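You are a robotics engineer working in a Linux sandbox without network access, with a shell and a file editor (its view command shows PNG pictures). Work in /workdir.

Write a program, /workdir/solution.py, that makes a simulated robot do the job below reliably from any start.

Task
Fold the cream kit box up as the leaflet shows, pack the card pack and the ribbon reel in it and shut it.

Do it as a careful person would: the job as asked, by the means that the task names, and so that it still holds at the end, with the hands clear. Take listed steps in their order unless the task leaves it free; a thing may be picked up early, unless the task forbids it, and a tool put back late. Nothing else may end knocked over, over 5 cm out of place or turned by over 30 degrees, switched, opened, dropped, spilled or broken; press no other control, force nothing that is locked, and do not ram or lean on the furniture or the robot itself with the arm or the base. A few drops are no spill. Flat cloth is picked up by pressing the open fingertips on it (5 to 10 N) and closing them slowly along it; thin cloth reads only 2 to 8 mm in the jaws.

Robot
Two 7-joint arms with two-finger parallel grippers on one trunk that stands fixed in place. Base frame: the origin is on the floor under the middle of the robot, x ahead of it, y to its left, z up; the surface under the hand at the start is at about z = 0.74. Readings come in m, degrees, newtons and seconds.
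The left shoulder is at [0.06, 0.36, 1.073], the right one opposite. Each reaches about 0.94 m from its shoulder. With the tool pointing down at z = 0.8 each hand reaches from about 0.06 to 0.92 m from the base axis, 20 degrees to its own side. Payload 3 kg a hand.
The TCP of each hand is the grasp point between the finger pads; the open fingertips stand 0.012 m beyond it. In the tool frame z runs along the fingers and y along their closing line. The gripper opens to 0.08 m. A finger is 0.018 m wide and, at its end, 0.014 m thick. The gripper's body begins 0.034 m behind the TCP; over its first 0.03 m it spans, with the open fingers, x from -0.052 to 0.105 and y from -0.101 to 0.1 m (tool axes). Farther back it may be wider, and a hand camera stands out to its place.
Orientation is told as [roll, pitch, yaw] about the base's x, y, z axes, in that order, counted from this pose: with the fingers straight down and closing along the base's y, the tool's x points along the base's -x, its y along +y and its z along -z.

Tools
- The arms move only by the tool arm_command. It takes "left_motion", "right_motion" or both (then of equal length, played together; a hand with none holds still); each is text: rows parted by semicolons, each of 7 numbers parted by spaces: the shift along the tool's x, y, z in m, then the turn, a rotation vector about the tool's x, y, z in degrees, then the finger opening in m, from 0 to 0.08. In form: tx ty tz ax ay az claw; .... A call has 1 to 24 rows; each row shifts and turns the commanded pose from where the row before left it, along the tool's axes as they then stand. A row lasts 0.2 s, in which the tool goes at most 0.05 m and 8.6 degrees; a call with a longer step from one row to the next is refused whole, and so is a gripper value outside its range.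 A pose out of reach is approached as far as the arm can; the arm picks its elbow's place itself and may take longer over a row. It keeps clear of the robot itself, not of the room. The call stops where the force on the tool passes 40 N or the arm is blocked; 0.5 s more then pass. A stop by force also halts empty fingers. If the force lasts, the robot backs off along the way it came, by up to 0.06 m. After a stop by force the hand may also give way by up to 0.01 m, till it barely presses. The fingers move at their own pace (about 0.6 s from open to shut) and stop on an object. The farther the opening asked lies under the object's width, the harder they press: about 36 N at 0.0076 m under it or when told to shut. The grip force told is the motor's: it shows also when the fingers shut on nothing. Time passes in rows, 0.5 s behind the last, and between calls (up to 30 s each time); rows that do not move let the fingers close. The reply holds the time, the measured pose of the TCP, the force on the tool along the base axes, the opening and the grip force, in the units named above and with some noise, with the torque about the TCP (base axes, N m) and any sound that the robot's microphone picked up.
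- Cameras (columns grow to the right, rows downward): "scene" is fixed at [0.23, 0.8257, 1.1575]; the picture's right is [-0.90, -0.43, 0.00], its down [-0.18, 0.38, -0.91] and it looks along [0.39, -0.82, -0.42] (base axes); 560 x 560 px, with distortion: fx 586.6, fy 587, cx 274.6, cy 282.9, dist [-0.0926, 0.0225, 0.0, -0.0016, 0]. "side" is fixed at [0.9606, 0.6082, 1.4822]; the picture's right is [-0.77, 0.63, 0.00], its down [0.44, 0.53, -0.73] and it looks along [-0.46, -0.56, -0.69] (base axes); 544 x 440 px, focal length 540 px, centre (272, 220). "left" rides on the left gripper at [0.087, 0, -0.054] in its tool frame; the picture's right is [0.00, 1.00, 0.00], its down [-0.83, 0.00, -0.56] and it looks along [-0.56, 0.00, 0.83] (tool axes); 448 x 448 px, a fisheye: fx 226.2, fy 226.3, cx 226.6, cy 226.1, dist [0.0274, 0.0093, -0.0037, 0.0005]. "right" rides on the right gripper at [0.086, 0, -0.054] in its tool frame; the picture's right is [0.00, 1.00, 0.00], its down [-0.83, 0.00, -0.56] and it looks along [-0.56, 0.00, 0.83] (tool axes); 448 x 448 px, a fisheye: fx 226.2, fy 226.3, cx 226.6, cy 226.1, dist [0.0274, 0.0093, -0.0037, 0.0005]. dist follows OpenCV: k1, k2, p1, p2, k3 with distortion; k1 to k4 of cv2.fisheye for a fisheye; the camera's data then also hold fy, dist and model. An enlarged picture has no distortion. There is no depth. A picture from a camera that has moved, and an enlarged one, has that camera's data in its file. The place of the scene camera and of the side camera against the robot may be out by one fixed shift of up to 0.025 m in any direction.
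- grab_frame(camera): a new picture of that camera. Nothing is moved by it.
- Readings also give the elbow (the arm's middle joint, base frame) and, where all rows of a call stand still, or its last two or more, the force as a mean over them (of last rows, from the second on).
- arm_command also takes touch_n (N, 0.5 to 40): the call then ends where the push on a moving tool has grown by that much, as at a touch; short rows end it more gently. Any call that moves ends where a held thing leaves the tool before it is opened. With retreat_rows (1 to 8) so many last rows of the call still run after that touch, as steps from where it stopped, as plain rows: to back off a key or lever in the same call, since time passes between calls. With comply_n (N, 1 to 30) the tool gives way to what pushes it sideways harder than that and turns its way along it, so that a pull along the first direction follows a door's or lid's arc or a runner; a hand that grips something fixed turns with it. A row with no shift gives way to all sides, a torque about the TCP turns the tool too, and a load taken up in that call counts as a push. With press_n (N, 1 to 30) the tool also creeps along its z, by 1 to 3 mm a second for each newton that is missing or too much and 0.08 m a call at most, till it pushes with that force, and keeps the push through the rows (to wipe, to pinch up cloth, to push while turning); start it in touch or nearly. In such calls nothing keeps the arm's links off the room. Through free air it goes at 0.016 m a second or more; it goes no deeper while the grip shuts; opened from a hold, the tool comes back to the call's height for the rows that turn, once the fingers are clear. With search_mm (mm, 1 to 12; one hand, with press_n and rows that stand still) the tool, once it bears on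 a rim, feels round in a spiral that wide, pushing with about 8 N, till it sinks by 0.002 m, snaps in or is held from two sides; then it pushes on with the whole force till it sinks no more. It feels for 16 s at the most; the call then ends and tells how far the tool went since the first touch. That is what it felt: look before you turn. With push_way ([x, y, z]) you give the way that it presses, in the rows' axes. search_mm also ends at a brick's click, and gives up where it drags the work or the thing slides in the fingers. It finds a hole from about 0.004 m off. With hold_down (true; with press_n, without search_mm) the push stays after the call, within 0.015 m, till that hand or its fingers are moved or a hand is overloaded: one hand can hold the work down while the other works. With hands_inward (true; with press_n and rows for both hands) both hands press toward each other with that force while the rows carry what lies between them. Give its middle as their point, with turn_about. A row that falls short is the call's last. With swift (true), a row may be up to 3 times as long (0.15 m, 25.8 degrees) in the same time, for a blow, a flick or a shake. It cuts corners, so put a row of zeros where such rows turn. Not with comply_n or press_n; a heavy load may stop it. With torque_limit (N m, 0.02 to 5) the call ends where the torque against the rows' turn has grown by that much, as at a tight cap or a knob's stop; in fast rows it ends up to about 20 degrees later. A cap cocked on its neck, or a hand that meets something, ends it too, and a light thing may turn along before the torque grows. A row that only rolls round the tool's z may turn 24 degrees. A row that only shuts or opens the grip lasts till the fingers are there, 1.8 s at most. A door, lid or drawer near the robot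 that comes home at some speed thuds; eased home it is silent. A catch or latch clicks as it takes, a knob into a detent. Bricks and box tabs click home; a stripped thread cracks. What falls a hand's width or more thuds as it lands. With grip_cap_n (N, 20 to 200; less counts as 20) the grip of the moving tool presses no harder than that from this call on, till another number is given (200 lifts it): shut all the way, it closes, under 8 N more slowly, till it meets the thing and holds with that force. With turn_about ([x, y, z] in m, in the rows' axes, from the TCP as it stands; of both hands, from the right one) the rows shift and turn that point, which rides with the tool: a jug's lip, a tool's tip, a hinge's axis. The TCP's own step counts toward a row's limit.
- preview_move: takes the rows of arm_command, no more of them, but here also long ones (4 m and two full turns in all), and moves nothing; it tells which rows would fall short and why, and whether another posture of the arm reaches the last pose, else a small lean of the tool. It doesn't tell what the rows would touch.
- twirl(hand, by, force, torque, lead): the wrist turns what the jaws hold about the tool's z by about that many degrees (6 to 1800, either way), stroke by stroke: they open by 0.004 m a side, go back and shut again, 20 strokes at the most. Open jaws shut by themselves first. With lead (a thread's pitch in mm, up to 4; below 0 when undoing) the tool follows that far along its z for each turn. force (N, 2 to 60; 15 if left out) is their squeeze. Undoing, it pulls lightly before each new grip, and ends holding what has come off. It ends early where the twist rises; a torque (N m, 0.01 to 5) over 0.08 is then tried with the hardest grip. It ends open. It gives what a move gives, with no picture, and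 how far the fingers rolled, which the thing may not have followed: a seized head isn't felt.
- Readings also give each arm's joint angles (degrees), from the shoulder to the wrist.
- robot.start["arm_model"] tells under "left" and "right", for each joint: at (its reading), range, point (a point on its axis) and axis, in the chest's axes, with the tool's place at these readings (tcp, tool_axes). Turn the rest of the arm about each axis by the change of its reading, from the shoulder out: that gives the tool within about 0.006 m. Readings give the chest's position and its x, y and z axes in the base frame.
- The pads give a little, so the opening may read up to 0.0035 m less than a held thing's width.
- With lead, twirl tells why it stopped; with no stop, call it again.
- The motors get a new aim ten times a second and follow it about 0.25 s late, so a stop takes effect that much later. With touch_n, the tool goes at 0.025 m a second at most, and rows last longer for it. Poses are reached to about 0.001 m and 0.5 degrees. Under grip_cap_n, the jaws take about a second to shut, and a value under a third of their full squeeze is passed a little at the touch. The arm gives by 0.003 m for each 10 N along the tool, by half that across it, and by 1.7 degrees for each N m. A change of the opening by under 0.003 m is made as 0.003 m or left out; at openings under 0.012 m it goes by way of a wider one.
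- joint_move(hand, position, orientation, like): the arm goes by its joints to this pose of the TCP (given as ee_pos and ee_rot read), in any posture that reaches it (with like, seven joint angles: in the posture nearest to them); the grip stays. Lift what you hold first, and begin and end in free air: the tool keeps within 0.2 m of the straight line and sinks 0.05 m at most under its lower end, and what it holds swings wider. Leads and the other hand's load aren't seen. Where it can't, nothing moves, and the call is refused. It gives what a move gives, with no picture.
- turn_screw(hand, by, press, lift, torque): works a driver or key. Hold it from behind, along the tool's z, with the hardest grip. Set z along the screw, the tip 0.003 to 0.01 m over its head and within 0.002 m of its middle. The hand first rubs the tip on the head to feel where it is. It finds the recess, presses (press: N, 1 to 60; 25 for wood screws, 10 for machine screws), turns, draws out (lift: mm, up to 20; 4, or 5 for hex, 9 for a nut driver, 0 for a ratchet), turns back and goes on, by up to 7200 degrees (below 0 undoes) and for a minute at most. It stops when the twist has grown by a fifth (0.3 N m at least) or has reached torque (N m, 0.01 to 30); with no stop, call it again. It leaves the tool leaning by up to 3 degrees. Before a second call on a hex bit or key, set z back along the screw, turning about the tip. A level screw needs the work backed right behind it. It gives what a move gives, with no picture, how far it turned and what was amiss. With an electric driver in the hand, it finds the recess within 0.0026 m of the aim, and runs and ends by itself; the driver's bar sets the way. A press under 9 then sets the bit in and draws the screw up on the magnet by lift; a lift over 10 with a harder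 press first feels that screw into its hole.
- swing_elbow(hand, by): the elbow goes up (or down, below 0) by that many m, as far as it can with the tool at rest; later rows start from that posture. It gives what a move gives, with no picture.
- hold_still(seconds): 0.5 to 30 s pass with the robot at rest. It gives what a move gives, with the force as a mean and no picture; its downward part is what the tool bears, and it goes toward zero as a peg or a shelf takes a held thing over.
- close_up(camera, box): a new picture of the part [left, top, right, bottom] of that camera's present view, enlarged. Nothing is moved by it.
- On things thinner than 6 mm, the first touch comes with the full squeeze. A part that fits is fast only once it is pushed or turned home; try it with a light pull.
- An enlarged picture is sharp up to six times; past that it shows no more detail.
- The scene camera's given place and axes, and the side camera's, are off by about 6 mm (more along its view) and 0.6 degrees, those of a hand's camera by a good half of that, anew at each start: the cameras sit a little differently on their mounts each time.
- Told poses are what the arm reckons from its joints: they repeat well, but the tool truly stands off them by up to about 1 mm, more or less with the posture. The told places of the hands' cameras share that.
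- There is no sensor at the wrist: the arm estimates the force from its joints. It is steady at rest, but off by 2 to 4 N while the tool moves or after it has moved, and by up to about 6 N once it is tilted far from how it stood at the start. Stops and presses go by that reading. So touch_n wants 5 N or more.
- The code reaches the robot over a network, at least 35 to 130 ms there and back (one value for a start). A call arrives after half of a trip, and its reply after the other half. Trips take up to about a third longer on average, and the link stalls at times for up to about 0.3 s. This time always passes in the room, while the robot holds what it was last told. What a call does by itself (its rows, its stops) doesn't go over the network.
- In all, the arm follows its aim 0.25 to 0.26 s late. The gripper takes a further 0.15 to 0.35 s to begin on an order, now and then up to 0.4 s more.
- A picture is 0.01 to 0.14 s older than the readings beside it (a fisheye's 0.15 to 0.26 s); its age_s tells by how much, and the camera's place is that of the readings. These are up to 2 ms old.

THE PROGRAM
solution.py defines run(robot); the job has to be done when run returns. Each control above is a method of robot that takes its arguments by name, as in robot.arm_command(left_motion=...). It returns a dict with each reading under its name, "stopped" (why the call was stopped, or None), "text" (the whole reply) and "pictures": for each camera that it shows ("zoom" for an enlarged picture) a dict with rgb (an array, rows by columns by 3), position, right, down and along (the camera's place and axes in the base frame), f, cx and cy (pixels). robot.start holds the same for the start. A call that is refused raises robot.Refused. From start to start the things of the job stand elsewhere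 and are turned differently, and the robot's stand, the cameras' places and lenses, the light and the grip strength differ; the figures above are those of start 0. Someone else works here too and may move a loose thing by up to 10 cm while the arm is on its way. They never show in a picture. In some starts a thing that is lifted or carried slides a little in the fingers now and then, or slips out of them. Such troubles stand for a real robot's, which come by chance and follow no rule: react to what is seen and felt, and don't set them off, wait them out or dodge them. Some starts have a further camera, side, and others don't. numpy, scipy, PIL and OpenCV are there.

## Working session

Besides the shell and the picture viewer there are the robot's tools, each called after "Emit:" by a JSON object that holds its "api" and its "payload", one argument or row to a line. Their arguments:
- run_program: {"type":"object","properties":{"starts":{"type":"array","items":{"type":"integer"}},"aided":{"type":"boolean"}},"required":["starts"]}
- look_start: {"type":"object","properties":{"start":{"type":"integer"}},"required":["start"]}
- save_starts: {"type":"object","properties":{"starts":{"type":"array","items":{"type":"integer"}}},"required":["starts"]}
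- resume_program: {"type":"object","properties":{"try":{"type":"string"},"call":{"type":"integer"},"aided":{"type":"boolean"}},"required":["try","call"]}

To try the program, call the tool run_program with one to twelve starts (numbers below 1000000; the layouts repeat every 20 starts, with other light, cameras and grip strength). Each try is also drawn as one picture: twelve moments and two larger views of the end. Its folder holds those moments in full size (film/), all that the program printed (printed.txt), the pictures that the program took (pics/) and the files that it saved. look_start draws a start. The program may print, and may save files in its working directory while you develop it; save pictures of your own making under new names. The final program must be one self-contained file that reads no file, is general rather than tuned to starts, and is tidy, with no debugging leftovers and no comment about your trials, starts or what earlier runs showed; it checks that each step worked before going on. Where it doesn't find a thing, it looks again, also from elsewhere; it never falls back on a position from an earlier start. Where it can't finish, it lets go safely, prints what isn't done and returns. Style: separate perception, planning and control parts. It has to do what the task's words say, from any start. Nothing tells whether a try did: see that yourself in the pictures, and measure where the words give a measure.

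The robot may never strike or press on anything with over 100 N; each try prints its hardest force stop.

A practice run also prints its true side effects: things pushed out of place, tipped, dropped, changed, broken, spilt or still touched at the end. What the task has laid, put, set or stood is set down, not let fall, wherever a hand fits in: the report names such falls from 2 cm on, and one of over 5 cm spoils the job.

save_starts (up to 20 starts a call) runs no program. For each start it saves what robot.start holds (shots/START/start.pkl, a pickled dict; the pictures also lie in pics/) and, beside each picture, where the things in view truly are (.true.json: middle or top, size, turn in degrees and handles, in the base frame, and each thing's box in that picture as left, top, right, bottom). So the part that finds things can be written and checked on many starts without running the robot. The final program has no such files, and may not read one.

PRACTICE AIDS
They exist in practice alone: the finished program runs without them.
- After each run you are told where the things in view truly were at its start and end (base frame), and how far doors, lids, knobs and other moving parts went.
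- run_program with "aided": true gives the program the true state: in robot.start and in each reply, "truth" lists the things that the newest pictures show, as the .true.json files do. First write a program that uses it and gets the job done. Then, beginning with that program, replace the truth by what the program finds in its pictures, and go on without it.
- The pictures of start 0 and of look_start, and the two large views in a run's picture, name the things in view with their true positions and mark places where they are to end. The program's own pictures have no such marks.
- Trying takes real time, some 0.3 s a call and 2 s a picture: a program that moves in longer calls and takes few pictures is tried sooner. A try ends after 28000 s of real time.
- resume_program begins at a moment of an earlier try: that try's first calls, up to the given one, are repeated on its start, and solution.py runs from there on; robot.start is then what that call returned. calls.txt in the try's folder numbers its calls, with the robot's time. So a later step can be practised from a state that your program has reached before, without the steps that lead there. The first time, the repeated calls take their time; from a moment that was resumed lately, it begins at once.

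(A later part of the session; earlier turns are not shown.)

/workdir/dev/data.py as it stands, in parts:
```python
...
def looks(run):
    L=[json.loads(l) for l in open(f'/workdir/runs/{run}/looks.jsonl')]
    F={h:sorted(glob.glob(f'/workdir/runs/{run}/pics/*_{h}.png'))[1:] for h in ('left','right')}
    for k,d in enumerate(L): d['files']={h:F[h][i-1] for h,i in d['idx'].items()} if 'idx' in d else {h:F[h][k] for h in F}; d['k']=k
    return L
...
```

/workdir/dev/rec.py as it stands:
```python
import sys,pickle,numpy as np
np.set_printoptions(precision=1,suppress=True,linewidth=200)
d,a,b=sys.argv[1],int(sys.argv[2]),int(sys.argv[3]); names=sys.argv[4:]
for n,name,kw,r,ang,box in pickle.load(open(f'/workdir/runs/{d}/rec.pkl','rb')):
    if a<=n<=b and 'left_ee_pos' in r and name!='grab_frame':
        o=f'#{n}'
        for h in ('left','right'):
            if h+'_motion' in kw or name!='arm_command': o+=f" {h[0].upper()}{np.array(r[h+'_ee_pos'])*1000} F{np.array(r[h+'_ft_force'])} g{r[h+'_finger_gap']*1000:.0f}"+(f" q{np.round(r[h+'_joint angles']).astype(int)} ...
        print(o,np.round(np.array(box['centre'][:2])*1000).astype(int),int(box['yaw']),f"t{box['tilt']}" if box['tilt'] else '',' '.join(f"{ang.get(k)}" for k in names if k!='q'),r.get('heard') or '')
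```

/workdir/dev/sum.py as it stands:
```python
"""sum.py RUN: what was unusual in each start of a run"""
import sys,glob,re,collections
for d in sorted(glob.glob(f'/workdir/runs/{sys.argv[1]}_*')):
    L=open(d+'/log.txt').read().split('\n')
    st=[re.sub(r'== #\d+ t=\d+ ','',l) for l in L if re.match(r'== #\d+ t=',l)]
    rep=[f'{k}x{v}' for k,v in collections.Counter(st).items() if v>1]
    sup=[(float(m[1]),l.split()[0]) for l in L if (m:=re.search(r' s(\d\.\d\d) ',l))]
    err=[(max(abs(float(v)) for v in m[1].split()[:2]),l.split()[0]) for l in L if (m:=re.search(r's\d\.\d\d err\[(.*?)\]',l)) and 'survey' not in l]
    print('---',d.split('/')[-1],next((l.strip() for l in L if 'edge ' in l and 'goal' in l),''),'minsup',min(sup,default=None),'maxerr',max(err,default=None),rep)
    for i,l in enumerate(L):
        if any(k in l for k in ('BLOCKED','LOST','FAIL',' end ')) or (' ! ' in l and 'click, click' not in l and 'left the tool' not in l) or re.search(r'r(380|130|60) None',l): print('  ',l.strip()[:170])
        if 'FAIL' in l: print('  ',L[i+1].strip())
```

Emit:
{"api": "run_program", "payload": {
  "starts": [2,11,13,17,4,3],
  "aided": true
}}

```text
start 2: the program ran to its end; ended at 795 s after 385 calls; force stops 0; side effects: none; picture: runs/068_start2/film.png
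truly, at the start (base frame, m): cream kit box middle [0.471, 0.112, 0.741], turned 1.0 degrees; card pack middle [0.551, -0.203, 0.756], turned 91.0 degrees; cream kit box inside top [0.471, 0.114, 0.743], turned 1.0 degrees; ribbon reel middle [0.421, -0.198, 0.756], turned 88.0 degrees; leaflet middle [0.712, 0.125, 0.873], turned -90.0 degrees; cream kit box right back ear middle [0.583, 0.206, 0.741], turned to 0.0 degrees (shut 90.0, open 0.0); goods board middle [0.481, -0.2, 0.744], turned 88.0 degrees; cream kit box right lid wing middle [0.571, 0.298, 0.741], turned to 0.0 degrees (shut 90.0, open 0.0); cream kit box right side middle [0.584, 0.114, 0.741], turned to -0.0 degrees (shut 90.0, open 0.0); cream kit box inner wall middle [0.472, -0.04, 0.741], turned to -0.0 degrees (shut 90.0, open 0.0); cream kit box back wall middle [0.47, 0.206, 0.741], turned to -0.0 degrees (shut 90.0, open 0.0); cream kit box lid middle [0.469, 0.294, 0.741], turned to -0.0 degrees (shut 90.0, open 0.0); cream kit box wall top middle [0.472, -0.011, 0.741], turned to -0.0 degrees (shut 90.0, open 0.0); cream kit box front wall middle [0.472, 0.019, 0.741], turned to -0.0 degrees (shut 90.0, open 0.0); cream kit box lid flap middle [0.468, 0.377, 0.741], turned to 0.0 degrees (shut 90.0, open 0.0); cream kit box right front ear middle [0.585, 0.021, 0.741], turned to -0.0 degrees (shut 90.0, open 0.0)
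truly, at the end (base frame, m): cream kit box middle [0.433, 0.099, 0.742], turned -1.0 degrees; card pack middle [0.551, -0.203, 0.756], turned 91.0 degrees; cream kit box inside top [0.433, 0.101, 0.743], turned -1.0 degrees; ribbon reel middle [0.421, -0.198, 0.756], turned 88.0 degrees; cream kit box inner wall middle [0.433, 0.026, 0.797], turned to 64.6 degrees (shut 90.0, open 0.0); cream kit box wall top middle [0.432, 0.0, 0.786], turned to 47.1 degrees (shut 90.0, open 0.0); cream kit box front wall middle [0.432, 0.016, 0.762], turned to 51.2 degrees (shut 90.0, open 0.0); cream kit box right front ear middle [0.492, 0.033, 0.77], turned to 85.3 degrees (shut 90.0, open 0.0); cream kit box left front ear middle [0.374, 0.034, 0.77], turned to 85.5 degrees (shut 90.0, open 0.0); cream kit box right side middle [0.522, 0.098, 0.768], turned to 85.7 degrees (shut 90.0, open 0.0); cream kit box left side middle [0.345, 0.1, 0.768], turned to 86.3 degrees (shut 90.0, open 0.0); cream kit box lid flap middle [0.436, 0.364, 0.742], turned to 0.2 degrees (shut 90.0, open 0.0); cream kit box lid middle [0.435, 0.281, 0.742], turned to 0.0 degrees (shut 90.0, open 0.0); cream kit box right back ear middle [0.493, 0.165, 0.77], turned to 84.3 degrees (shut 90.0, open 0.0); cream kit box left back ear middle [0.375, 0.166, 0.77], turned to 84.6 degrees (shut 90.0, open 0.0); cream kit box right lid wing middle [0.537, 0.282, 0.742], turned to 0.5 degrees (shut 90.0, open 0.0)
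truly, parts that move: cream kit box right back ear turns from 90 (shut) to 0 (open) degrees: 0 at the start, -18.6 to 143.2 on the way, 84.3 at the end; cream kit box right lid wing turns from 90 (shut) to 0 (open) degrees: 0 at the start, 0 to 0.5 on the way, 0.5 at the end; cream kit box right side turns from 90 (shut) to 0 (open) degrees: -0 at the start, -0 to 144.5 on the way, 85.7 at the end; cream kit box inner wall turns from 90 (shut) to 0 (open) degrees: -0 at the start, -0 to 110.8 on the way, 64.6 at the end; cream kit box back wall turns from 90 (shut) to 0 (open) degrees: -0 at the start, -2.2 to 0.5 on the way, -0 at the end; cream kit box lid turns from 90 (shut) to 0 (open) degrees: -0 at the start, -0.2 to 2.6 on the way, 0 at the end; cream kit box wall top turns from 90 (shut) to 0 (open) degrees: -0 at the start, -0.1 to 88.3 on the way, 47.1 at the end; cream kit box front wall turns from 90 (shut) to 0 (open) degrees: -0 at the start, -0.2 to 90.5 on the way, 51.2 at the end

start 11: the program ran to its end; ended at 1008 s after 472 calls; force stops 1, the hardest at 40 N; side effects: none; picture: runs/068_start11/film.png
truly, at the start (base frame, m): cream kit box middle [0.686, 0.09, 0.741], turned 15.0 degrees; card pack middle [0.662, -0.247, 0.756], turned -92.0 degrees; cream kit box inside top [0.686, 0.091, 0.743], turned 15.0 degrees; ribbon reel middle [0.792, -0.257, 0.756], turned -95.0 degrees; cream kit box lid middle [0.64, 0.265, 0.741], turned to -0.0 degrees (shut 90.0, open 0.0); cream kit box left lid wing middle [0.541, 0.243, 0.741], turned to 0.0 degrees (shut 90.0, open 0.0); cream kit box back wall middle [0.663, 0.18, 0.741], turned to -0.0 degrees (shut 90.0, open 0.0); cream kit box lid flap middle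 [0.62, 0.346, 0.741], turned to 0.0 degrees (shut 90.0, open 0.0); cream kit box left back ear middle [0.553, 0.151, 0.741], turned to 0.0 degrees (shut 90.0, open 0.0); cream kit box right lid wing middle [0.738, 0.294, 0.741], turned to 0.0 degrees (shut 90.0, open 0.0); cream kit box right back ear middle [0.772, 0.208, 0.741], turned to 0.0 degrees (shut 90.0, open 0.0); cream kit box left side middle [0.576, 0.061, 0.741], turned to -0.0 degrees (shut 90.0, open 0.0); cream kit box right side middle [0.796, 0.118, 0.741], turned to -0.0 degrees (shut 90.0, open 0.0); goods board middle [0.732, -0.252, 0.744], turned -95.0 degrees; cream kit box front wall middle [0.709, 0.0, 0.741], turned to -0.0 degrees (shut 90.0, open 0.0); cream kit box left front ear middle [0.6, -0.028, 0.741], turned to -0.0 degrees (shut 90.0, open 0.0)
truly, at the end (base frame, m): cream kit box middle [0.544, 0.081, 0.741], turned 0.0 degrees; card pack middle [0.567, 0.083, 0.751], turned 0.0 degrees; cream kit box inside top [0.544, 0.083, 0.743], turned 0.0 degrees; ribbon reel middle [0.501, 0.084, 0.751], turned -95.0 degrees; cream kit box wall top middle [0.544, 0.018, 0.795], turned to 82.0 degrees (shut 90.0, open 0.0); cream kit box front wall middle [0.544, 0.015, 0.768], turned to 89.5 degrees (shut 90.0, open 0.0); cream kit box inner wall middle [0.544, 0.022, 0.769], turned to 97.1 degrees (shut 90.0, open 0.0); cream kit box lid flap middle [0.544, 0.026, 0.77], turned to 86.5 degrees (shut 90.0, open 0.0); cream kit box right front ear middle [0.601, 0.018, 0.768], turned to 89.6 degrees (shut 90.0, open 0.0); cream kit box left front ear middle [0.487, 0.018, 0.768], turned to 89.6 degrees (shut 90.0, open 0.0); cream kit box lid middle [0.544, 0.088, 0.793], turned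 to 93.3 degrees (shut 90.0, open 0.0); cream kit box right lid wing middle [0.626, 0.086, 0.774], turned to 88.0 degrees (shut 90.0, open 0.0); cream kit box left lid wing middle [0.461, 0.085, 0.774], turned to 88.6 degrees (shut 90.0, open 0.0); cream kit box right side middle [0.63, 0.082, 0.768], turned to 89.4 degrees (shut 90.0, open 0.0); cream kit box left side middle [0.457, 0.081, 0.768], turned to 89.4 degrees (shut 90.0, open 0.0); cream kit box back wall middle [0.543, 0.149, 0.768], turned to 87.7 degrees (shut 90.0, open 0.0)
truly, parts that move: cream kit box lid turns from 90 (shut) to 0 (open) degrees: -0 at the start, -1.1 to 93.3 on the way, 93.3 at the end; cream kit box left lid wing turns from 90 (shut) to 0 (open) degrees: 0 at the start, 0 to 150.1 on the way, 88.6 at the end; cream kit box back wall turns from 90 (shut) to 0 (open) degrees: -0 at the start, -0.9 to 87.9 on the way, 87.7 at the end; cream kit box lid flap turns from 90 (shut) to 0 (open) degrees: 0 at the start, 0 to 100.3 on the way, 86.5 at the end; cream kit box left back ear turns from 90 (shut) to 0 (open) degrees: 0 at the start, -23.5 to 144.3 on the way, 89.5 at the end; cream kit box right lid wing turns from 90 (shut) to 0 (open) degrees: 0 at the start, 0 to 147.6 on the way, 88 at the end; cream kit box right back ear turns from 90 (shut) to 0 (open) degrees: 0 at the start, -14.6 to 144.4 on the way, 89.5 at the end; cream kit box left side turns from 90 (shut) to 0 (open) degrees: -0 at the start, -0 to 146.3 on the way, 89.4 at the end

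start 13: the program ran to its end; ended at 992 s after 480 calls; force stops 0; side effects: none; picture: runs/068_start13/film.png
truly, at the start (base frame, m): cream kit box middle [0.459, 0.169, 0.741], turned -3.0 degrees; card pack middle [0.414, -0.151, 0.756], turned -111.0 degrees; cream kit box inside top [0.459, 0.171, 0.743], turned -3.0 degrees; ribbon reel middle [0.533, -0.204, 0.756], turned -114.0 degrees; cream kit box back wall middle [0.465, 0.262, 0.741], turned to -0.0 degrees (shut 90.0, open 0.0); cream kit box right back ear middle [0.578, 0.255, 0.741], turned to 0.0 degrees (shut 90.0, open 0.0); cream kit box right side middle [0.572, 0.162, 0.741], turned to -0.0 degrees (shut 90.0, open 0.0); goods board middle [0.478, -0.18, 0.744], turned -114.0 degrees; cream kit box lid middle [0.47, 0.35, 0.741], turned to -0.0 degrees (shut 90.0, open 0.0); cream kit box right lid wing middle [0.572, 0.347, 0.741], turned to 0.0 degrees (shut 90.0, open 0.0); cream kit box front wall middle [0.454, 0.076, 0.741], turned to -0.0 degrees (shut 90.0, open 0.0); cream kit box right front ear middle [0.566, 0.07, 0.741], turned to -0.0 degrees (shut 90.0, open 0.0); cream kit box left back ear middle [0.352, 0.268, 0.741], turned to 0.0 degrees (shut 90.0, open 0.0); cream kit box left side middle [0.346, 0.176, 0.741], turned to -0.0 degrees (shut 90.0, open 0.0); cream kit box wall top middle [0.452, 0.046, 0.741], turned to -0.0 degrees (shut 90.0, open 0.0); cream kit box left lid wing middle [0.369, 0.359, 0.741], turned to 0.0 degrees (shut 90.0, open 0.0)
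truly, at the end (base frame, m): cream kit box middle [0.491, 0.124, 0.741], turned 1.0 degrees; card pack middle [0.513, 0.129, 0.751], turned 1.0 degrees; cream kit box inside top [0.491, 0.126, 0.743], turned 1.0 degrees; ribbon reel middle [0.447, 0.128, 0.751], turned -113.0 degrees; cream kit box wall top middle [0.493, 0.061, 0.795], turned to 78.2 degrees (shut 90.0, open 0.0); cream kit box front wall middle [0.493, 0.057, 0.768], turned to 89.6 degrees (shut 90.0, open 0.0); cream kit box inner wall middle [0.492, 0.065, 0.77], turned to 100.9 degrees (shut 90.0, open 0.0); cream kit box lid flap middle [0.492, 0.069, 0.77], turned to 86.2 degrees (shut 90.0, open 0.0); cream kit box left front ear middle [0.435, 0.06, 0.768], turned to 89.6 degrees (shut 90.0, open 0.0); cream kit box right front ear middle [0.55, 0.062, 0.768], turned to 89.6 degrees (shut 90.0, open 0.0); cream kit box lid middle [0.491, 0.131, 0.793], turned to 93.6 degrees (shut 90.0, open 0.0); cream kit box left lid wing middle [0.409, 0.127, 0.773], turned to 88.0 degrees (shut 90.0, open 0.0); cream kit box right lid wing middle [0.574, 0.13, 0.773], turned to 88.3 degrees (shut 90.0, open 0.0); cream kit box left side middle [0.405, 0.123, 0.768], turned to 89.5 degrees (shut 90.0, open 0.0); cream kit box right side middle [0.578, 0.126, 0.768], turned to 89.5 degrees (shut 90.0, open 0.0); cream kit box back wall middle [0.49, 0.192, 0.768], turned to 87.7 degrees (shut 90.0, open 0.0)
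truly, parts that move: cream kit box back wall turns from 90 (shut) to 0 (open) degrees: -0 at the start, -3.6 to 88.8 on the way, 87.7 at the end; cream kit box right back ear turns from 90 (shut) to 0 (open) degrees: 0 at the start, -17.8 to 142.8 on the way, 89.5 at the end; cream kit box right side turns from 90 (shut) to 0 (open) degrees: -0 at the start, -0 to 144.2 on the way, 89.5 at the end; cream kit box lid turns from 90 (shut) to 0 (open) degrees: -0 at the start, -1.1 to 93.6 on the way, 93.6 at the end; cream kit box right lid wing turns from 90 (shut) to 0 (open) degrees: 0 at the start, 0 to 148.4 on the way, 88.3 at the end; cream kit box front wall turns from 90 (shut) to 0 (open) degrees: -0 at the start, -0.2 to 90.6 on the way, 89.6 at the end; cream kit box right front ear turns from 90 (shut) to 0 (open) degrees: -0 at the start, -17.6 to 143.5 on the way, 89.6 at the end; cream kit box left back ear turns from 90 (shut) to 0 (open) degrees: 0 at the start, -24.6 to 145 on the way, 89.5 at the end

start 17: the program ran to its end; ended at 1048 s after 514 calls; force stops 1, the hardest at 40 N; side effects: none; picture: runs/068_start17/film.png
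truly, at the start (base frame, m): cream kit box middle [0.487, 0.134, 0.741], turned -17.0 degrees; card pack middle [0.444, -0.211, 0.756], turned -76.0 degrees; cream kit box inside top [0.488, 0.135, 0.743], turned -17.0 degrees; ribbon reel middle [0.572, -0.185, 0.756], turned -79.0 degrees; cream kit box back wall middle [0.515, 0.223, 0.741], turned to -0.0 degrees (shut 90.0, open 0.0); goods board middle [0.513, -0.197, 0.744], turned -79.0 degrees; cream kit box right back ear middle [0.622, 0.189, 0.741], turned to 0.0 degrees (shut 90.0, open 0.0); cream kit box lid middle [0.54, 0.307, 0.741], turned to -0.0 degrees (shut 90.0, open 0.0); cream kit box left back ear middle [0.406, 0.255, 0.741], turned to 0.0 degrees (shut 90.0, open 0.0); cream kit box right side middle [0.596, 0.101, 0.741], turned to -0.0 degrees (shut 90.0, open 0.0); cream kit box left side middle [0.379, 0.167, 0.741], turned to -0.0 degrees (shut 90.0, open 0.0); leaflet middle [0.748, 0.145, 0.873], turned -100.0 degrees; cream kit box right lid wing middle [0.638, 0.28, 0.741], turned to 0.0 degrees (shut 90.0, open 0.0); cream kit box front wall middle [0.46, 0.045, 0.741], turned to -0.0 degrees (shut 90.0, open 0.0); cream kit box left lid wing middle [0.444, 0.34, 0.741], turned to 0.0 degrees (shut 90.0, open 0.0); cream kit box wall top middle [0.451, 0.016, 0.741], turned to -0.0 degrees (shut 90.0, open 0.0)
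truly, at the end (base frame, m): cream kit box middle [0.455, 0.089, 0.741], turned 0.0 degrees; card pack middle [0.48, 0.093, 0.751], turned 0.0 degrees; cream kit box inside top [0.455, 0.091, 0.743], turned 0.0 degrees; ribbon reel middle [0.412, 0.093, 0.751], turned -79.0 degrees; cream kit box wall top middle [0.456, 0.025, 0.795], turned to 81.1 degrees (shut 90.0, open 0.0); cream kit box front wall middle [0.456, 0.022, 0.768], turned to 89.5 degrees (shut 90.0, open 0.0); cream kit box inner wall middle [0.456, 0.029, 0.769], turned to 98.0 degrees (shut 90.0, open 0.0); cream kit box lid flap middle [0.456, 0.034, 0.77], turned to 86.4 degrees (shut 90.0, open 0.0); cream kit box left front ear middle [0.398, 0.025, 0.768], turned to 89.6 degrees (shut 90.0, open 0.0); cream kit box right front ear middle [0.513, 0.026, 0.768], turned to 89.6 degrees (shut 90.0, open 0.0); cream kit box lid middle [0.455, 0.096, 0.793], turned to 93.4 degrees (shut 90.0, open 0.0); cream kit box left lid wing middle [0.373, 0.093, 0.774], turned to 88.8 degrees (shut 90.0, open 0.0); cream kit box right lid wing middle [0.538, 0.094, 0.774], turned to 89.1 degrees (shut 90.0, open 0.0); cream kit box left side middle [0.369, 0.089, 0.768], turned to 89.5 degrees (shut 90.0, open 0.0); cream kit box right side middle [0.542, 0.089, 0.768], turned to 89.5 degrees (shut 90.0, open 0.0); cream kit box back wall middle [0.455, 0.157, 0.768], turned to 87.7 degrees (shut 90.0, open 0.0)
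truly, parts that move: cream kit box back wall turns from 90 (shut) to 0 (open) degrees: -0 at the start, -1.2 to 88.1 on the way, 87.7 at the end; cream kit box right back ear turns from 90 (shut) to 0 (open) degrees: 0 at the start, -13.6 to 144.4 on the way, 89.5 at the end; cream kit box lid turns from 90 (shut) to 0 (open) degrees: -0 at the start, -1.7 to 93.4 on the way, 93.4 at the end; cream kit box left back ear turns from 90 (shut) to 0 (open) degrees: 0 at the start, -23.5 to 145.7 on the way, 89.5 at the end; cream kit box right side turns from 90 (shut) to 0 (open) degrees: -0 at the start, -0 to 142.7 on the way, 89.5 at the end; cream kit box left side turns from 90 (shut) to 0 (open) degrees: -0 at the start, -0 to 146.4 on the way, 89.5 at the end; cream kit box right lid wing turns from 90 (shut) to 0 (open) degrees: 0 at the start, 0 to 150.1 on the way, 89.1 at the end; cream kit box front wall turns from 90 (shut) to 0 (open) degrees: -0 at the start, -0.2 to 90.5 on the way, 89.5 at the end

start 4: the program ran to its end; ended at 1057 s after 495 calls; force stops 0; side effects: none; picture: runs/068_start4/film.png
truly, at the start (base frame, m): cream kit box middle [0.644, 0.16, 0.741], turned 24.0 degrees; card pack middle [0.623, -0.17, 0.756], turned 120.0 degrees; cream kit box inside top [0.643, 0.161, 0.743], turned 24.0 degrees; ribbon reel middle [0.507, -0.23, 0.756], turned 117.0 degrees; goods board middle [0.56, -0.203, 0.744], turned 117.0 degrees; cream kit box back wall middle [0.606, 0.245, 0.741], turned to -0.0 degrees (shut 90.0, open 0.0); cream kit box left back ear middle [0.503, 0.199, 0.741], turned to 0.0 degrees (shut 90.0, open 0.0); cream kit box lid middle [0.571, 0.326, 0.741], turned to -0.0 degrees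 (shut 90.0, open 0.0); cream kit box left lid wing middle [0.477, 0.288, 0.741], turned to 0.0 degrees (shut 90.0, open 0.0); cream kit box left front ear middle [0.577, 0.03, 0.741], turned to -0.0 degrees (shut 90.0, open 0.0); cream kit box left side middle [0.54, 0.114, 0.741], turned to -0.0 degrees (shut 90.0, open 0.0); cream kit box lid flap middle [0.537, 0.402, 0.741], turned to 0.0 degrees (shut 90.0, open 0.0); cream kit box right back ear middle [0.71, 0.29, 0.741], turned to 0.0 degrees (shut 90.0, open 0.0); cream kit box right lid wing middle [0.663, 0.369, 0.741], turned to 0.0 degrees (shut 90.0, open 0.0); cream kit box right side middle [0.747, 0.205, 0.741], turned to -0.0 degrees (shut 90.0, open 0.0); cream kit box inner wall middle [0.705, 0.02, 0.741], turned to -0.0 degrees (shut 90.0, open 0.0)
truly, at the end (base frame, m): cream kit box middle [0.488, 0.09, 0.741], turned 2.0 degrees; card pack middle [0.51, 0.093, 0.751], turned -178.0 degrees; cream kit box inside top [0.488, 0.091, 0.743], turned 2.0 degrees; ribbon reel middle [0.445, 0.092, 0.751], turned 119.0 degrees; cream kit box wall top middle [0.489, 0.026, 0.795], turned to 81.0 degrees (shut 90.0, open 0.0); cream kit box front wall middle [0.489, 0.023, 0.768], turned to 89.5 degrees (shut 90.0, open 0.0); cream kit box inner wall middle [0.489, 0.03, 0.769], turned to 98.1 degrees (shut 90.0, open 0.0); cream kit box lid flap middle [0.489, 0.034, 0.769], turned to 86.1 degrees (shut 90.0, open 0.0); cream kit box left front ear middle [0.432, 0.025, 0.768], turned to 89.6 degrees (shut 90.0, open 0.0); cream kit box right front ear middle [0.547, 0.028, 0.768], turned to 89.6 degrees (shut 90.0, open 0.0); cream kit box lid middle [0.488, 0.097, 0.793], turned to 93.7 degrees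 (shut 90.0, open 0.0); cream kit box left lid wing middle [0.405, 0.092, 0.773], turned to 89.0 degrees (shut 90.0, open 0.0); cream kit box right lid wing middle [0.57, 0.096, 0.773], turned to 88.0 degrees (shut 90.0, open 0.0); cream kit box left side middle [0.401, 0.087, 0.768], turned to 89.5 degrees (shut 90.0, open 0.0); cream kit box right side middle [0.574, 0.092, 0.768], turned to 89.5 degrees (shut 90.0, open 0.0); cream kit box back wall middle [0.486, 0.157, 0.768], turned to 87.7 degrees (shut 90.0, open 0.0)
truly, parts that move: cream kit box back wall turns from 90 (shut) to 0 (open) degrees: -0 at the start, -1.5 to 87.8 on the way, 87.7 at the end; cream kit box left back ear turns from 90 (shut) to 0 (open) degrees: 0 at the start, -25.5 to 144.1 on the way, 89.6 at the end; cream kit box lid turns from 90 (shut) to 0 (open) degrees: -0 at the start, -1.5 to 93.7 on the way, 93.7 at the end; cream kit box left lid wing turns from 90 (shut) to 0 (open) degrees: 0 at the start, 0 to 150.8 on the way, 89 at the end; cream kit box left front ear turns from 90 (shut) to 0 (open) degrees: -0 at the start, -25.2 to 146.3 on the way, 89.6 at the end; cream kit box left side turns from 90 (shut) to 0 (open) degrees: -0 at the start, -0 to 147 on the way, 89.5 at the end; cream kit box lid flap turns from 90 (shut) to 0 (open) degrees: 0 at the start, 0 to 99.2 on the way, 86.1 at the end; cream kit box right back ear turns from 90 (shut) to 0 (open) degrees: 0 at the start, -19.3 to 142.8 on the way, 89.6 at the end

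start 3: the program ran to its end; ended at 1050 s after 531 calls; force stops 3, the hardest at 41 N; side effects: kitbox ribbon is still touched; picture: runs/068_start3/film.png
truly, at the start (base frame, m): cream kit box middle [0.403, 0.16, 0.741], turned -19.0 degrees; card pack middle [0.512, -0.161, 0.756], turned 100.0 degrees; cream kit box inside top [0.404, 0.161, 0.743], turned -19.0 degrees; ribbon reel middle [0.383, -0.176, 0.756], turned 97.0 degrees; goods board middle [0.443, -0.169, 0.744], turned 97.0 degrees; cream kit box right back ear middle [0.541, 0.21, 0.741], turned to 0.0 degrees (shut 90.0, open 0.0); cream kit box right lid wing middle [0.56, 0.3, 0.741], turned to 0.0 degrees (shut 90.0, open 0.0); leaflet middle [0.76, 0.166, 0.873], turned -82.0 degrees; cream kit box back wall middle [0.434, 0.248, 0.741], turned to -0.0 degrees (shut 90.0, open 0.0); cream kit box right side middle [0.51, 0.122, 0.741], turned to -0.0 degrees (shut 90.0, open 0.0); cream kit box lid middle [0.463, 0.331, 0.741], turned to -0.0 degrees (shut 90.0, open 0.0); cream kit box right front ear middle [0.48, 0.035, 0.741], turned to -0.0 degrees (shut 90.0, open 0.0); cream kit box lid flap middle [0.491, 0.41, 0.741], turned to 0.0 degrees (shut 90.0, open 0.0); cream kit box inner wall middle [0.353, 0.016, 0.741], turned to -0.0 degrees (shut 90.0, open 0.0); cream kit box left back ear middle [0.327, 0.284, 0.741], turned to 0.0 degrees (shut 90.0, open 0.0); cream kit box left lid wing middle [0.368, 0.367, 0.741], turned to 0.0 degrees (shut 90.0, open 0.0)
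truly, at the end (base frame, m): cream kit box middle [0.467, 0.117, 0.741], turned 5.0 degrees; card pack middle [0.49, 0.12, 0.751], turned -175.0 degrees; cream kit box inside top [0.467, 0.119, 0.743], turned 5.0 degrees; ribbon reel middle [0.494, 0.007, 0.897], turned -160.0 degrees; cream kit box lid flap middle [0.448, 0.33, 0.874], turned to -0.1 degrees (shut 90.0, open 0.0); cream kit box wall top middle [0.473, 0.054, 0.795], turned to 79.0 degrees (shut 90.0, open 0.0); cream kit box front wall middle [0.473, 0.05, 0.768], turned to 89.6 degrees (shut 90.0, open 0.0); cream kit box inner wall middle [0.473, 0.057, 0.77], turned to 100.1 degrees (shut 90.0, open 0.0); cream kit box right front ear middle [0.531, 0.059, 0.769], turned to 89.6 degrees (shut 90.0, open 0.0); cream kit box left front ear middle [0.415, 0.049, 0.769], turned to 89.6 degrees (shut 90.0, open 0.0); cream kit box lid middle [0.454, 0.268, 0.818], turned to -0.0 degrees (shut 90.0, open 0.0); cream kit box left lid wing middle [0.373, 0.25, 0.835], turned to 88.3 degrees (shut 90.0, open 0.0); cream kit box right lid wing middle [0.537, 0.265, 0.835], turned to 88.8 degrees (shut 90.0, open 0.0); cream kit box right side middle [0.554, 0.125, 0.768], turned to 88.7 degrees (shut 90.0, open 0.0); cream kit box left side middle [0.381, 0.109, 0.768], turned to 88.6 degrees (shut 90.0, open 0.0); cream kit box left back ear middle [0.404, 0.177, 0.769], turned to 86.2 degrees (shut 90.0, open 0.0)
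truly, parts that move: cream kit box right back ear turns from 90 (shut) to 0 (open) degrees: 0 at the start, -12.6 to 144.4 on the way, 85.5 at the end; cream kit box right lid wing turns from 90 (shut) to 0 (open) degrees: 0 at the start, 0 to 149.2 on the way, 88.8 at the end; cream kit box back wall turns from 90 (shut) to 0 (open) degrees: -0 at the start, -3.4 to 90 on the way, 42 at the end; cream kit box right side turns from 90 (shut) to 0 (open) degrees: -0 at the start, -0 to 142.2 on the way, 88.7 at the end; cream kit box lid turns from 90 (shut) to 0 (open) degrees: -0 at the start, -1.4 to 7.4 on the way, -0 at the end; cream kit box right front ear turns from 90 (shut) to 0 (open) degrees: -0 at the start, -12.4 to 144.4 on the way, 89.6 at the end; cream kit box lid flap turns from 90 (shut) to 0 (open) degrees: 0 at the start, -17.7 to 102.5 on the way, -0.1 at the end; cream kit box inner wall turns from 90 (shut) to 0 (open) degrees: -0 at the start, -0 to 124.8 on the way, 100.1 at the end
```

```bash
cd /workdir && python dev/sum.py 068
```

```text
--- 068_start11 edge 428.0 goal [535.  90.   0.] minsup (0.63, '#271') maxerr (1.7, '#284') []
   #131 ! stopped in row 2 (left hand): the force on the tool passed its limit at 40 N (the readings are from after the stop); the commanded pose is now the measured one
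   #400 card r380 None None
   #424 ribb r380 None None
   == #472 end (543.6,81.3,0.3) FW=90 WT=82 IW=97 BW=88 L=93 F=86 ns=89 nfe=90 nbe=90 nw=89 fs=89 ffe=90 fbe=90 fw=88
--- 068_start13 edge 275.0 goal [495. 130.   0.] minsup (0.68, '#3') maxerr (3.2, '#281') []
   == #480 end (491.4,124.3,1.1) FW=90 WT=78 IW=101 BW=88 L=94 F=86 ns=90 nfe=90 nbe=90 nw=88 fs=90 ffe=90 fbe=90 fw=88
--- 068_start17 edge 227.0 goal [455.  90.   0.] minsup (0.76, '#247') maxerr (2.3, '#139') ['slide the blank within easy reachx2']
   #442 ! stopped in row 2 (right hand): the force on the tool passed its limit at 40 N (the readings are from after the stop); the commanded pose is now the measured one
   == #514 end (455.5,89.1,0.2) FW=90 WT=81 IW=98 BW=88 L=93 F=86 ns=90 nfe=90 nbe=90 nw=89 fs=90 ffe=90 fbe=90 fw=89
--- 068_start2 edge 227.0 goal [440.  90.   0.] minsup (0.68, '#3') maxerr (3.5, '#119') ['roll the front wall in and lock its tabsx5']
   #323 look LOST (438.0,96.6,-1.1) FW=52 WT=47 IW=65 ns=86 nfe=86 nbe=85 fs=86 ffe=85 fbe=84
   BLOCKED #323 the box is not where it was ['lock_front_wall:1455', 'look:1204']
   #341 look LOST (436.9,97.1,-1.0) FW=51 WT=47 IW=65 ns=86 nfe=86 nbe=85 fs=86 ffe=85 fbe=84
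   BLOCKED #341 the box is not where it was ['lock_front_wall:1455', 'look:1204']
   #359 look LOST (436.2,97.6,-0.9) FW=51 WT=47 IW=65 ns=86 nfe=86 nbe=85 fs=86 ffe=85 fbe=84
   BLOCKED #359 the box is not where it was ['lock_front_wall:1455', 'look:1204']
   #376 look LOST (435.0,98.6,-0.7) FW=51 WT=47 IW=65 ns=86 nfe=86 nbe=85 fs=86 ffe=85 fbe=84
   BLOCKED #376 the box is not where it was ['lock_front_wall:1455', 'look:1204']
   FAIL #384 Unfinished('it did not work in 5 attempts') ['carry_out:1635']
   (433.4,99.2,-0.7) FW=51 WT=47 IW=65 ns=86 nfe=86 nbe=85 fs=86 ffe=85 fbe=84
--- 068_start3 edge 227.0 goal [470. 115.   3.] minsup (0.64, '#145') maxerr (2.6, '#145') ['slide the blank within easy reachx2', 'pack the ribbon reelx5']
   #152 ! stopped in row 2 (left hand): the force on the tool passed its limit at 40 N (the readings are from after the stop); the commanded pose is now the measured one
   BLOCKED #467 the thing has slipped out ['<lambda>:1595', 'pack:1558', 'carry:1542']
   #494 ribb r380 None None
   #497 ! stopped in row 9 (right hand): the force on the tool passed its limit at 40 N (the readings are from after the stop); the commanded pose is now the measured one
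   BLOCKED #497 stopped in row 9 (right hand): the force on the tool passed  ['<lambda>:1595', 'pack:1546', 'seek:1524']
   #507 ribb r380 None None
   #510 ! topped in row 10 (right hand): the force on the tool passed its limit at 41 N (the readings are from after the stop); the commanded pose is now the measured one
   BLOCKED #510 stopped in row 10 (right hand): the force on the tool passed ['<lambda>:1595', 'pack:1546', 'seek:1524']
   #520 ribb r380 None None
   #522 ribb r380 None None
   #524 ribb r380 None None
   #526 ribb r380 None None
   BLOCKED #526 the ribbon reel is out of sight ['<lambda>:1595', 'pack:1546', 'seek:1529']
   FAIL #530 Unfinished('it did not work in 5 attempts') ['carry_out:1635']
   (467.3,117.0,5.1) FW=90 WT=79 IW=100 BW=42 ns=89 nfe=90 nbe=86 nw=88 fs=89 ffe=90 fbe=86 fw=89
--- 068_start4 edge 377.0 goal [485.  90.   0.] minsup (0.65, '#236') maxerr (2.5, '#346') []
   == #495 end (487.6,89.6,1.6) FW=90 WT=81 IW=98 BW=88 L=94 F=86 ns=90 nfe=90 nbe=90 nw=89 fs=90 ffe=90 fbe=90 fw=88
```

```bash
cd /workdir && sed -n '/raise the front wall/,/#323 look/p' runs/068_start2/log.txt | cut -c1-170; python dev/rec.py 068_start2 236 305 "front wall" "wall top" "inner wall" | cut -c1-110 | awk 'NR<50'; echo; sed -n '/pack the ribbon/,$p' runs/068_start3/log.txt | cut -c1-150 | head -24
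```

```text
== #204 t=443 raise the front wall
  #213 look (438.6,95.2,-0.6) fs=91 s0.71 err[-0.7  0.7 -0.2]  
  #228 PARK (438.1,97.0,-1.5) FW=48 s0.86 err[-0.5  1.  -0.4]  
== #228 t=499 roll the front wall in and lock its tabs
  #313 PARK (437.5,97.5,-1.4) FW=64 nfe=90 fs=86 s0.85 err[-0.4  1.1 -0.3] FW:64/52 WT:-0/47 IW:31/65 
== #313 t=652 roll the front wall in and lock its tabs
  #323 look LOST (438.0,96.6,-1.1) FW=52 WT=47 IW=65 ns=86 nfe=86 nbe=85 fs=86 ffe=85 fbe=84
#236 L[441.  249.  757.7] F[ 3.2 -5.3 27.9] g80 [439  96] -1  46.8 11.8 21.9 
#239 R[433.5 -82.  791.3] F[1.1 1.1 1.1] g44 [439  96] -1  46.8 11.8 21.9 
#240 R[436.9  39.9 813.6] F[ 0.  -1.9  6.2] g44 [439  96] -1  90.5 36.1 53.3 
#241 R[436.8  42.2 771.8] F[-0.2  0.9  2.6] g44 [439  96] -1  87.9 82.2 61.9 
#242 R[437.   43.3 771.4] F[0.8 0.5 2.2] g34 [439  96] -1  88.0 82.5 65.6 
#243 R[436.9  39.3 770.3] F[-1.8 -2.5  2.4] g22 [439  96] -1  89.8 88.3 72.7 
#244 R[436.7  37.5 771.9] F[ 0.  -1.2  3.7] g19 [439  96] -1 t1 88.9 85.2 79.6 
#245 R[436.5  35.6 771.9] F[-1.2  2.4  3.5] g15 [439  96] -1  89.6 74.8 95.3 
#246 R[436.9  33.  772.1] F[-1.8 -1.2  7.9] g9 [439  96] -1  90.0 70.7 109.3 
#247 L[440.7 249.3 757.7] F[ 1.9 -4.5 26.9] g80 R[436.9  33.1 772.1] F[-1.4 -1.   7.7] g9 [439  96] -1  90.0 7
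#248 R[436.7  33.  772.1] F[ 0.1  2.2 -0.3] g12 [439  96] -1  89.8 69.7 108.0 
#249 R[436.2  33.  767.5] F[0.2 4.3 2.6] g12 [439  96] -1  89.8 69.7 107.7 
#250 R[436.4  33.3 765.2] F[-0.8  4.7  2.4] g12 [439  96] -1  89.8 69.7 107.7 
#251 R[436.4  33.  764. ] F[-0.1  5.7  3.3] g13 [439  96] -1  89.8 69.7 107.7 
#252 R[436.4  33.  763.9] F[0.7 6.3 7.6] g13 [439  96] -1  89.8 69.8 107.7 
#253 R[436.5  33.  763.8] F[ 1.6  6.6 11.4] g13 [439  96] -1  89.8 69.8 107.7 
#254 R[436.5  32.9 763.8] F[ 2.   7.  15.4] g12 [439  96] -1  89.8 69.8 107.7 
#255 R[436.5  33.  763.7] F[ 0.4  5.7 20.3] g12 [439  96] -1  89.8 69.9 107.7 
#256 R[436.5  33.  763.7] F[ 1.3  6.  24.3] g12 [439  96] -1  89.8 69.9 107.7 
#257 R[436.5  32.9 763.6] F[ 2.6  7.  25.9] g12 [439  96] -1  89.8 70.0 107.6 
#258 R[436.5  32.9 763.6] F[ 2.   6.3 28.4] g12 [439  96] -1  89.8 70.0 107.6 
#259 R[436.5  32.9 763.6] F[ 2.   6.4 28.3] g12 [439  96] -1  89.8 70.0 107.6 
#260 R[436.4  32.9 763.6] F[-0.4  4.5 29.3] g12 [439  96] -1  89.8 70.0 107.6 
#261 R[436.4  32.9 763.6] F[ 0.2  4.9 27.1] g12 [439  96] -1  89.8 70.0 107.6 
#262 R[436.4  32.8 763.6] F[ 2.6  7.  25.9] g12 [439  96] -1  89.8 70.0 107.6 
#263 R[436.5  33.7 769.2] F[-1.6  1.2 -1.6] g12 [439  96] -1 t2 89.8 69.7 107.9 
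#264 R[436.4  33.6 769. ] F[ 0.2  0.9 -0.6] g9 [439  96] -1 t1 90.0 70.2 109.9 
#265 L[440.5 249.4 757.7] F[-0.3 -6.5 27.9] g80 R[436.3  33.6 769. ] F[-0.2  0.9 -0.7] g9 [439  96] -1 t1 90.0
#266 R[436.2  33.8 770.1] F[ 0.3  1.6 -1.2] g12 [439  96] -1 t1 89.8 69.6 107.7 
#267 R[436.3  32.9 766.7] F[-0.9  5.1 -0.1] g13 [439  96] -1  89.8 69.6 107.9 
#268 R[436.3  32.8 765.1] F[0.8 4.3 0.7] g13 [439  96] -1  89.8 69.6 108.0 
#269 R[435.6  33.  763.8] F[-0.6  3.7  3. ] g12 [439  96] -1  89.8 69.7 108.0 
#270 R[435.7  32.9 763.7] F[-0.2  5.2  7.2] g13 [439  96] -1  89.8 69.7 108.0 
#271 R[435.7  32.9 763.6] F[ 0.6  5.8 11.1] g13 [439  96] -1  89.8 69.7 108.0 
#272 R[435.7  32.8 763.5] F[ 0.4  5.6 15.4] g13 [439  96] -1  89.8 69.8 107.9 
#273 R[435.7  32.8 763.5] F[ 1.8  6.5 19.2] g12 [439  96] -1 t1 89.8 69.8 107.9 
#274 R[435.7  32.8 763.5] F[-0.7  6.8 23.8] g12 [439  96] -1 t1 89.8 69.9 107.9 
#275 R[435.7  32.8 763.4] F[ 1.   5.5 27.9] g12 [439  96] -1 t1 89.8 69.9 107.8 
#276 R[435.7  32.8 763.4] F[ 0.9  5.5 27.9] g12 [439  96] -1 t1 89.8 69.9 107.8 
#277 R[435.7  32.8 763.4] F[ 1.   5.5 27.9] g12 [438  96] -1 t1 89.8 69.9 107.8 
#278 R[435.6  32.8 763.4] F[ 0.8  5.4 28. ] g12 [438  96] -1 t1 89.8 69.9 107.8 
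#279 R[435.6  32.7 763.4] F[ 0.9  5.3 28.1] g12 [438  96] -1 t1 89.8 69.9 107.8 
#280 R[435.6  32.7 763.4] F[ 0.7  5.3 28. ] g12 [438  96] -1 t1 89.8 70.0 107.8 
#281 R[436.5  33.7 769.6] F[ 0.7  0.6 -0.9] g12 [438  96] -1  89.7 69.7 106.5 
#282 R[436.8  32.9 769.6] F[-1.3 -3.1 -0.3] g9 [438  96] -1  90.0 69.2 110.8 
#283 L[440.5 249.5 757.7] F[ 0.  -6.1 27.6] g80 R[436.9  33.  769.7] F[-1.4 -3.1 -0.3] g9 [439  96] -1  90.0 6
#284 R[436.9  33.2 769.8] F[ 1.8  0.7 -0.8] g12 [439  96] -1  89.8 69.5 107.7 
#285 R[436.6  33.  768.3] F[0.3 3.  2.6] g12 [439  96] -1  89.8 69.7 107.6 
#286 R[436.4  32.9 766.2] F[0.4 3.4 3.4] g13 [439  96] -1  89.8 69.7 107.7 

== #458 t=931 pack the ribbon reel
  #460 ribb r380 [ 385.2 -177.   764. ] yaw0 m0.03 err[ 2.2 -1.   0. ] -7 tilt0
  #462 ribb r130 [ 385.3 -176.1  764. ] yaw0 m0.04 err[ 2.3 -0.1  0. ] -7 tilt0
   #467 ! stopped in row 8 (right hand): the held thing left the tool; the commanded pose is now the measured one
BLOCKED #467 the thing has slipped out ['<lambda>:1595', 'pack:1558', 'carry:1542']
  #472 PARK (468.0,116.4,5.3)  s0.93 err[ 0.8 -0.4  0.2]  
== #472 t=954 pack the ribbon reel
  #474 ribb r380 [ 408.6 -119.8  764. ] yaw0 m0.03 err[1.6 0.2 0. ] -14 tilt0
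  #476 ribb r130 [ 408.4 -119.7  764. ] yaw0 m0.04 err[1.4 0.3 0. ] -14 tilt0
  #482 ribb r60 [425.1 116.6 824.3] yaw0 m0.04 err[2.1 0.6 0.3] -19 tilt0
  #492 PARK (467.8,116.8,5.3)  s0.80 err[ 0.6 -0.2  0.2]  
  #492 ribb r70 [478.1 172.1 759. ] yaw0 m0.17 err[ -15.9  164.1 -146. ] 71 tilt3
== #492 t=991 pack the ribbon reel
  #494 ribb r380 None None
  #496 ribb r380 [ 865.4 -314.8  764. ] yaw0 m0.06 err[ 272.4 -117.8 -196. ] -14 tilt20
   #497 ! stopped in row 9 (right hand): the force on the tool passed its limit at 40 N (the readings are from after the stop); the commanded pose is 
BLOCKED #497 stopped in row 9 (right hand): the force on the tool passed  ['<lambda>:1595', 'pack:1546', 'seek:1524']
  #505 PARK (467.9,116.7,5.3)  s0.80 err[ 0.7 -0.3  0.2]  
  #505 ribb r70 [477.8 172.5 759. ] yaw0 m0.20 err[ -16.2  165.5 -147. ] 71 tilt3
== #505 t=1012 pack the ribbon reel
  #507 ribb r380 None None
  #509 ribb r380 [ 863.1 -314.   764. ] yaw0 m0.14 err[ 270.1 -118.  -195. ] -14 tilt20
   #510 ! topped in row 10 (right hand): the force on the tool passed its limit at 41 N (the readings are from after the stop); the commanded pose is 
BLOCKED #510 stopped in row 10 (right hand): the force on the tool passed ['<lambda>:1595', 'pack:1546', 'seek:1524']
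```

View /workdir/runs/068_start3/film.png

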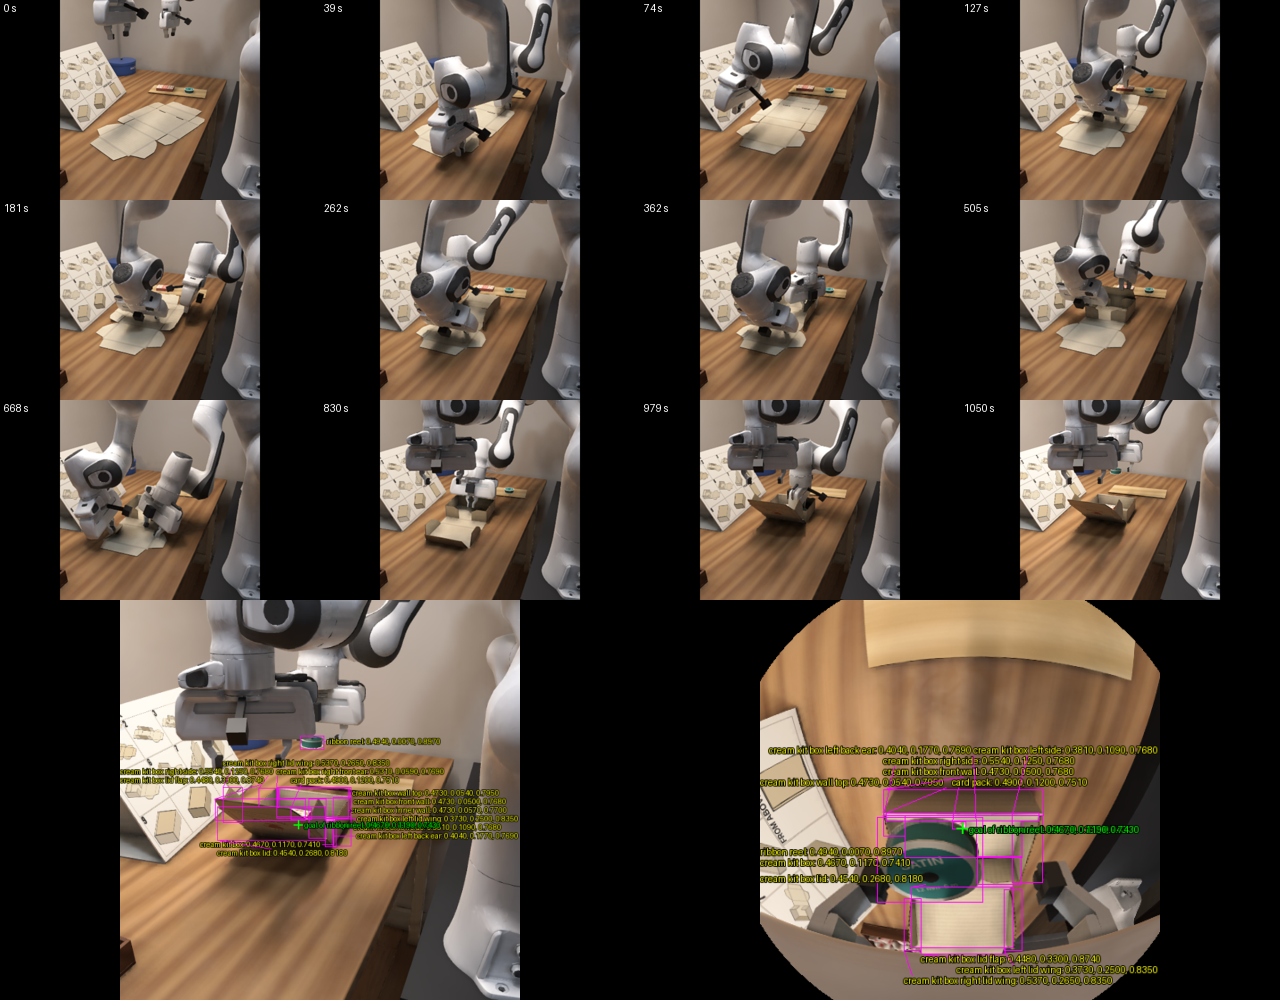

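```bash
cd /workdir && python dev/rec.py 068_start3 462 498 | cut -c1-100; python - <<'E'
import json
for l in open('/workdir/runs/068_start3/looks.jsonl'):
    d=json.loads(l)
    if d['n'] in (472,476,482,492): t=d['things']['ribbon reel']; print(d['n'],d['tag'],d['idx'],t['centre'],t['size'],t['yaw'],t['tilt'])
E
ls runs/068_start3/pics | tail -32 | tr '\n' ' '
```

```text
#463 R[ 385.  -175.7  784.1] F[-0.1 -2.1 -0.5] g70 [467 117] 5   
#464 R[ 385.9 -175.6  760.3] F[ 0.7 -1.   0.5] g70 [467 117] 5   
#465 R[ 385.  -175.9  767.2] F[1.5 0.2 0.4] g70 [467 117] 5   
#466 R[ 385.  -176.   767.1] F[1.6 0.2 0.3] g50 [467 117] 5   
#467 R[428.  -56.9 793.6] F[-0.5 -1.5  1.4] g42 [467 117] 5   
#468 R[427.9 -56.2 854.4] F[-0.6 -0.2 -1.6] g42 [467 117] 5   
#469 L[447.1 345.5 961.9] F[-2.9 -1.4 -0.6] g80 R[458.1 -19.2 912.5] F[-0.6 -0.8  0.5] g42 [467 117]
#470 L[446.9 345.3 962. ] F[-2.9 -1.  -1. ] g80 R[478.4   7.3 912.4] F[ 1.1 -1.2 -0.4] g80 [467 117]
#473 R[ 490.6 -130.8  964.4] F[1.6 0.7 0.5] g80 [467 117] 5   
#475 R[ 407.7 -119.2  822.6] F[ 0.1 -2.1 -0.2] g70 [467 117] 5   
#477 R[ 407.9 -120.4  783.8] F[ 1.5 -0.8  0.6] g70 [467 117] 5   
#478 R[ 408.7 -119.4  760.3] F[-0.4 -1.6  1.7] g70 [467 117] 5   
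#479 R[ 408.6 -119.6  766.8] F[ 0.6 -0.2  0.1] g70 [467 117] 5   
#480 R[ 408.6 -119.6  766.7] F[ 0.5 -0.3  0.1] g49 [467 117] 5   
#481 R[424.8 116.6 827.3] F[ 0.4 -0.7 -0.6] g49 [467 117] 5   
#483 R[426.3 115.9 828.4] F[ 0.4 -0.1 -1.3] g49 [467 117] 5   
#484 R[425.8 115.9 768. ] F[0.1 0.  1.2] g49 [467 117] 5   
#485 R[426.3 115.7 764.9] F[ 1.4 -0.8  1.5] g49 [467 117] 5   
#486 R[426.3 115.8 765. ] F[ 1.1 -0.6  1.1] g60 [467 117] 5   
#487 R[425.5 115.9 854.5] F[-0.7 -1.9 -1. ] g60 [467 117] 5   
#488 L[446.9 345.  962. ] F[-3.5  0.1  0.1] g80 R[456.9  49.6 911.6] F[ 0.3  0.3 -0.8] g60 [467 117]
#489 L[446.8 345.4 962. ] F[-3.5  0.1  0.2] g80 R[478.    7.9 911.4] F[ 0.3 -0.6  0. ] g80 [467 117]
#490 L[446.7 345.5 962. ] F[-3.6  0.3  0.1] g80 R[478.1   7.7 911.4] F[ 0.7 -0.7 -0.6] g80 [467 117]
#493 R[ 490.4 -129.3  965.2] F[1.3 0.2 0.1] g80 [467 117] 5   
#495 R[ 600.1 -180.7  965.2] F[ 0.9 -0.7  0. ] g80 [467 117] 5   
#497 R[ 834.  -299.5  838.2] F[-2.5  1.2  2.2] g69 [467 117] 5   
#498 R[ 834.  -299.4  865.2] F[ 0.8 -1.2 -0.4] g70 [467 117] 5   
472 PARK {'left': 37, 'right': 42} [0.407, -0.12, 0.756] [0.052, 0.052, 0.016] 104.0 0
472 thing {'left': 37, 'right': 42} [0.407, -0.12, 0.756] [0.052, 0.052, 0.016] 104.0 0
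476 thing {'right': 44} [0.407, -0.12, 0.756] [0.052, 0.052, 0.016] 104.0 0
482 thing {'right': 45} [0.423, 0.116, 0.816] [0.052, 0.052, 0.016] 109.0 0
492 PARK {'left': 38, 'right': 46} [0.494, 0.008, 0.897] [0.052, 0.052, 0.016] -161.0 3
492 thing {'left': 38, 'right': 46} [0.494, 0.008, 0.897] [0.052, 0.052, 0.016] -161.0 3
548_right.json 548_right.png 550_right.json 550_right.png 552_right.json 552_right.png 560_left.json 560_left.png 561_right.json 561_right.png 563_right.json 563_right.png 565_right.json 565_right.png 574_left.json 574_left.png 575_right.json 575_right.png 577_right.json 577_right.png 579_right.json 579_right.png 581_right.json 581_right.png 583_right.json 583_right.png 586_left.json 586_left.png 587_right.json 587_right.png 588_scene.json 588_scene.png 
```

```bash
cd /workdir && ls runs/068_start3/pics/*right.png | sed -n '43,47p' | tr '\n' ' ' && python - <<'E'
from PIL import Image
import glob
F=sorted(glob.glob('/workdir/runs/068_start3/pics/*_right.png'))
im=Image.new('RGB',(448*3,330))
for k,i in enumerate((44,45,46)): im.paste(Image.open(F[i]).crop((0,118,448,448)),(448*k,0))
im.save('/tmp/v.png')
E
```

```text
runs/068_start3/pics/527_right.png runs/068_start3/pics/529_right.png runs/068_start3/pics/531_right.png runs/068_start3/pics/537_right.png runs/068_start3/pics/548_right.png 
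```

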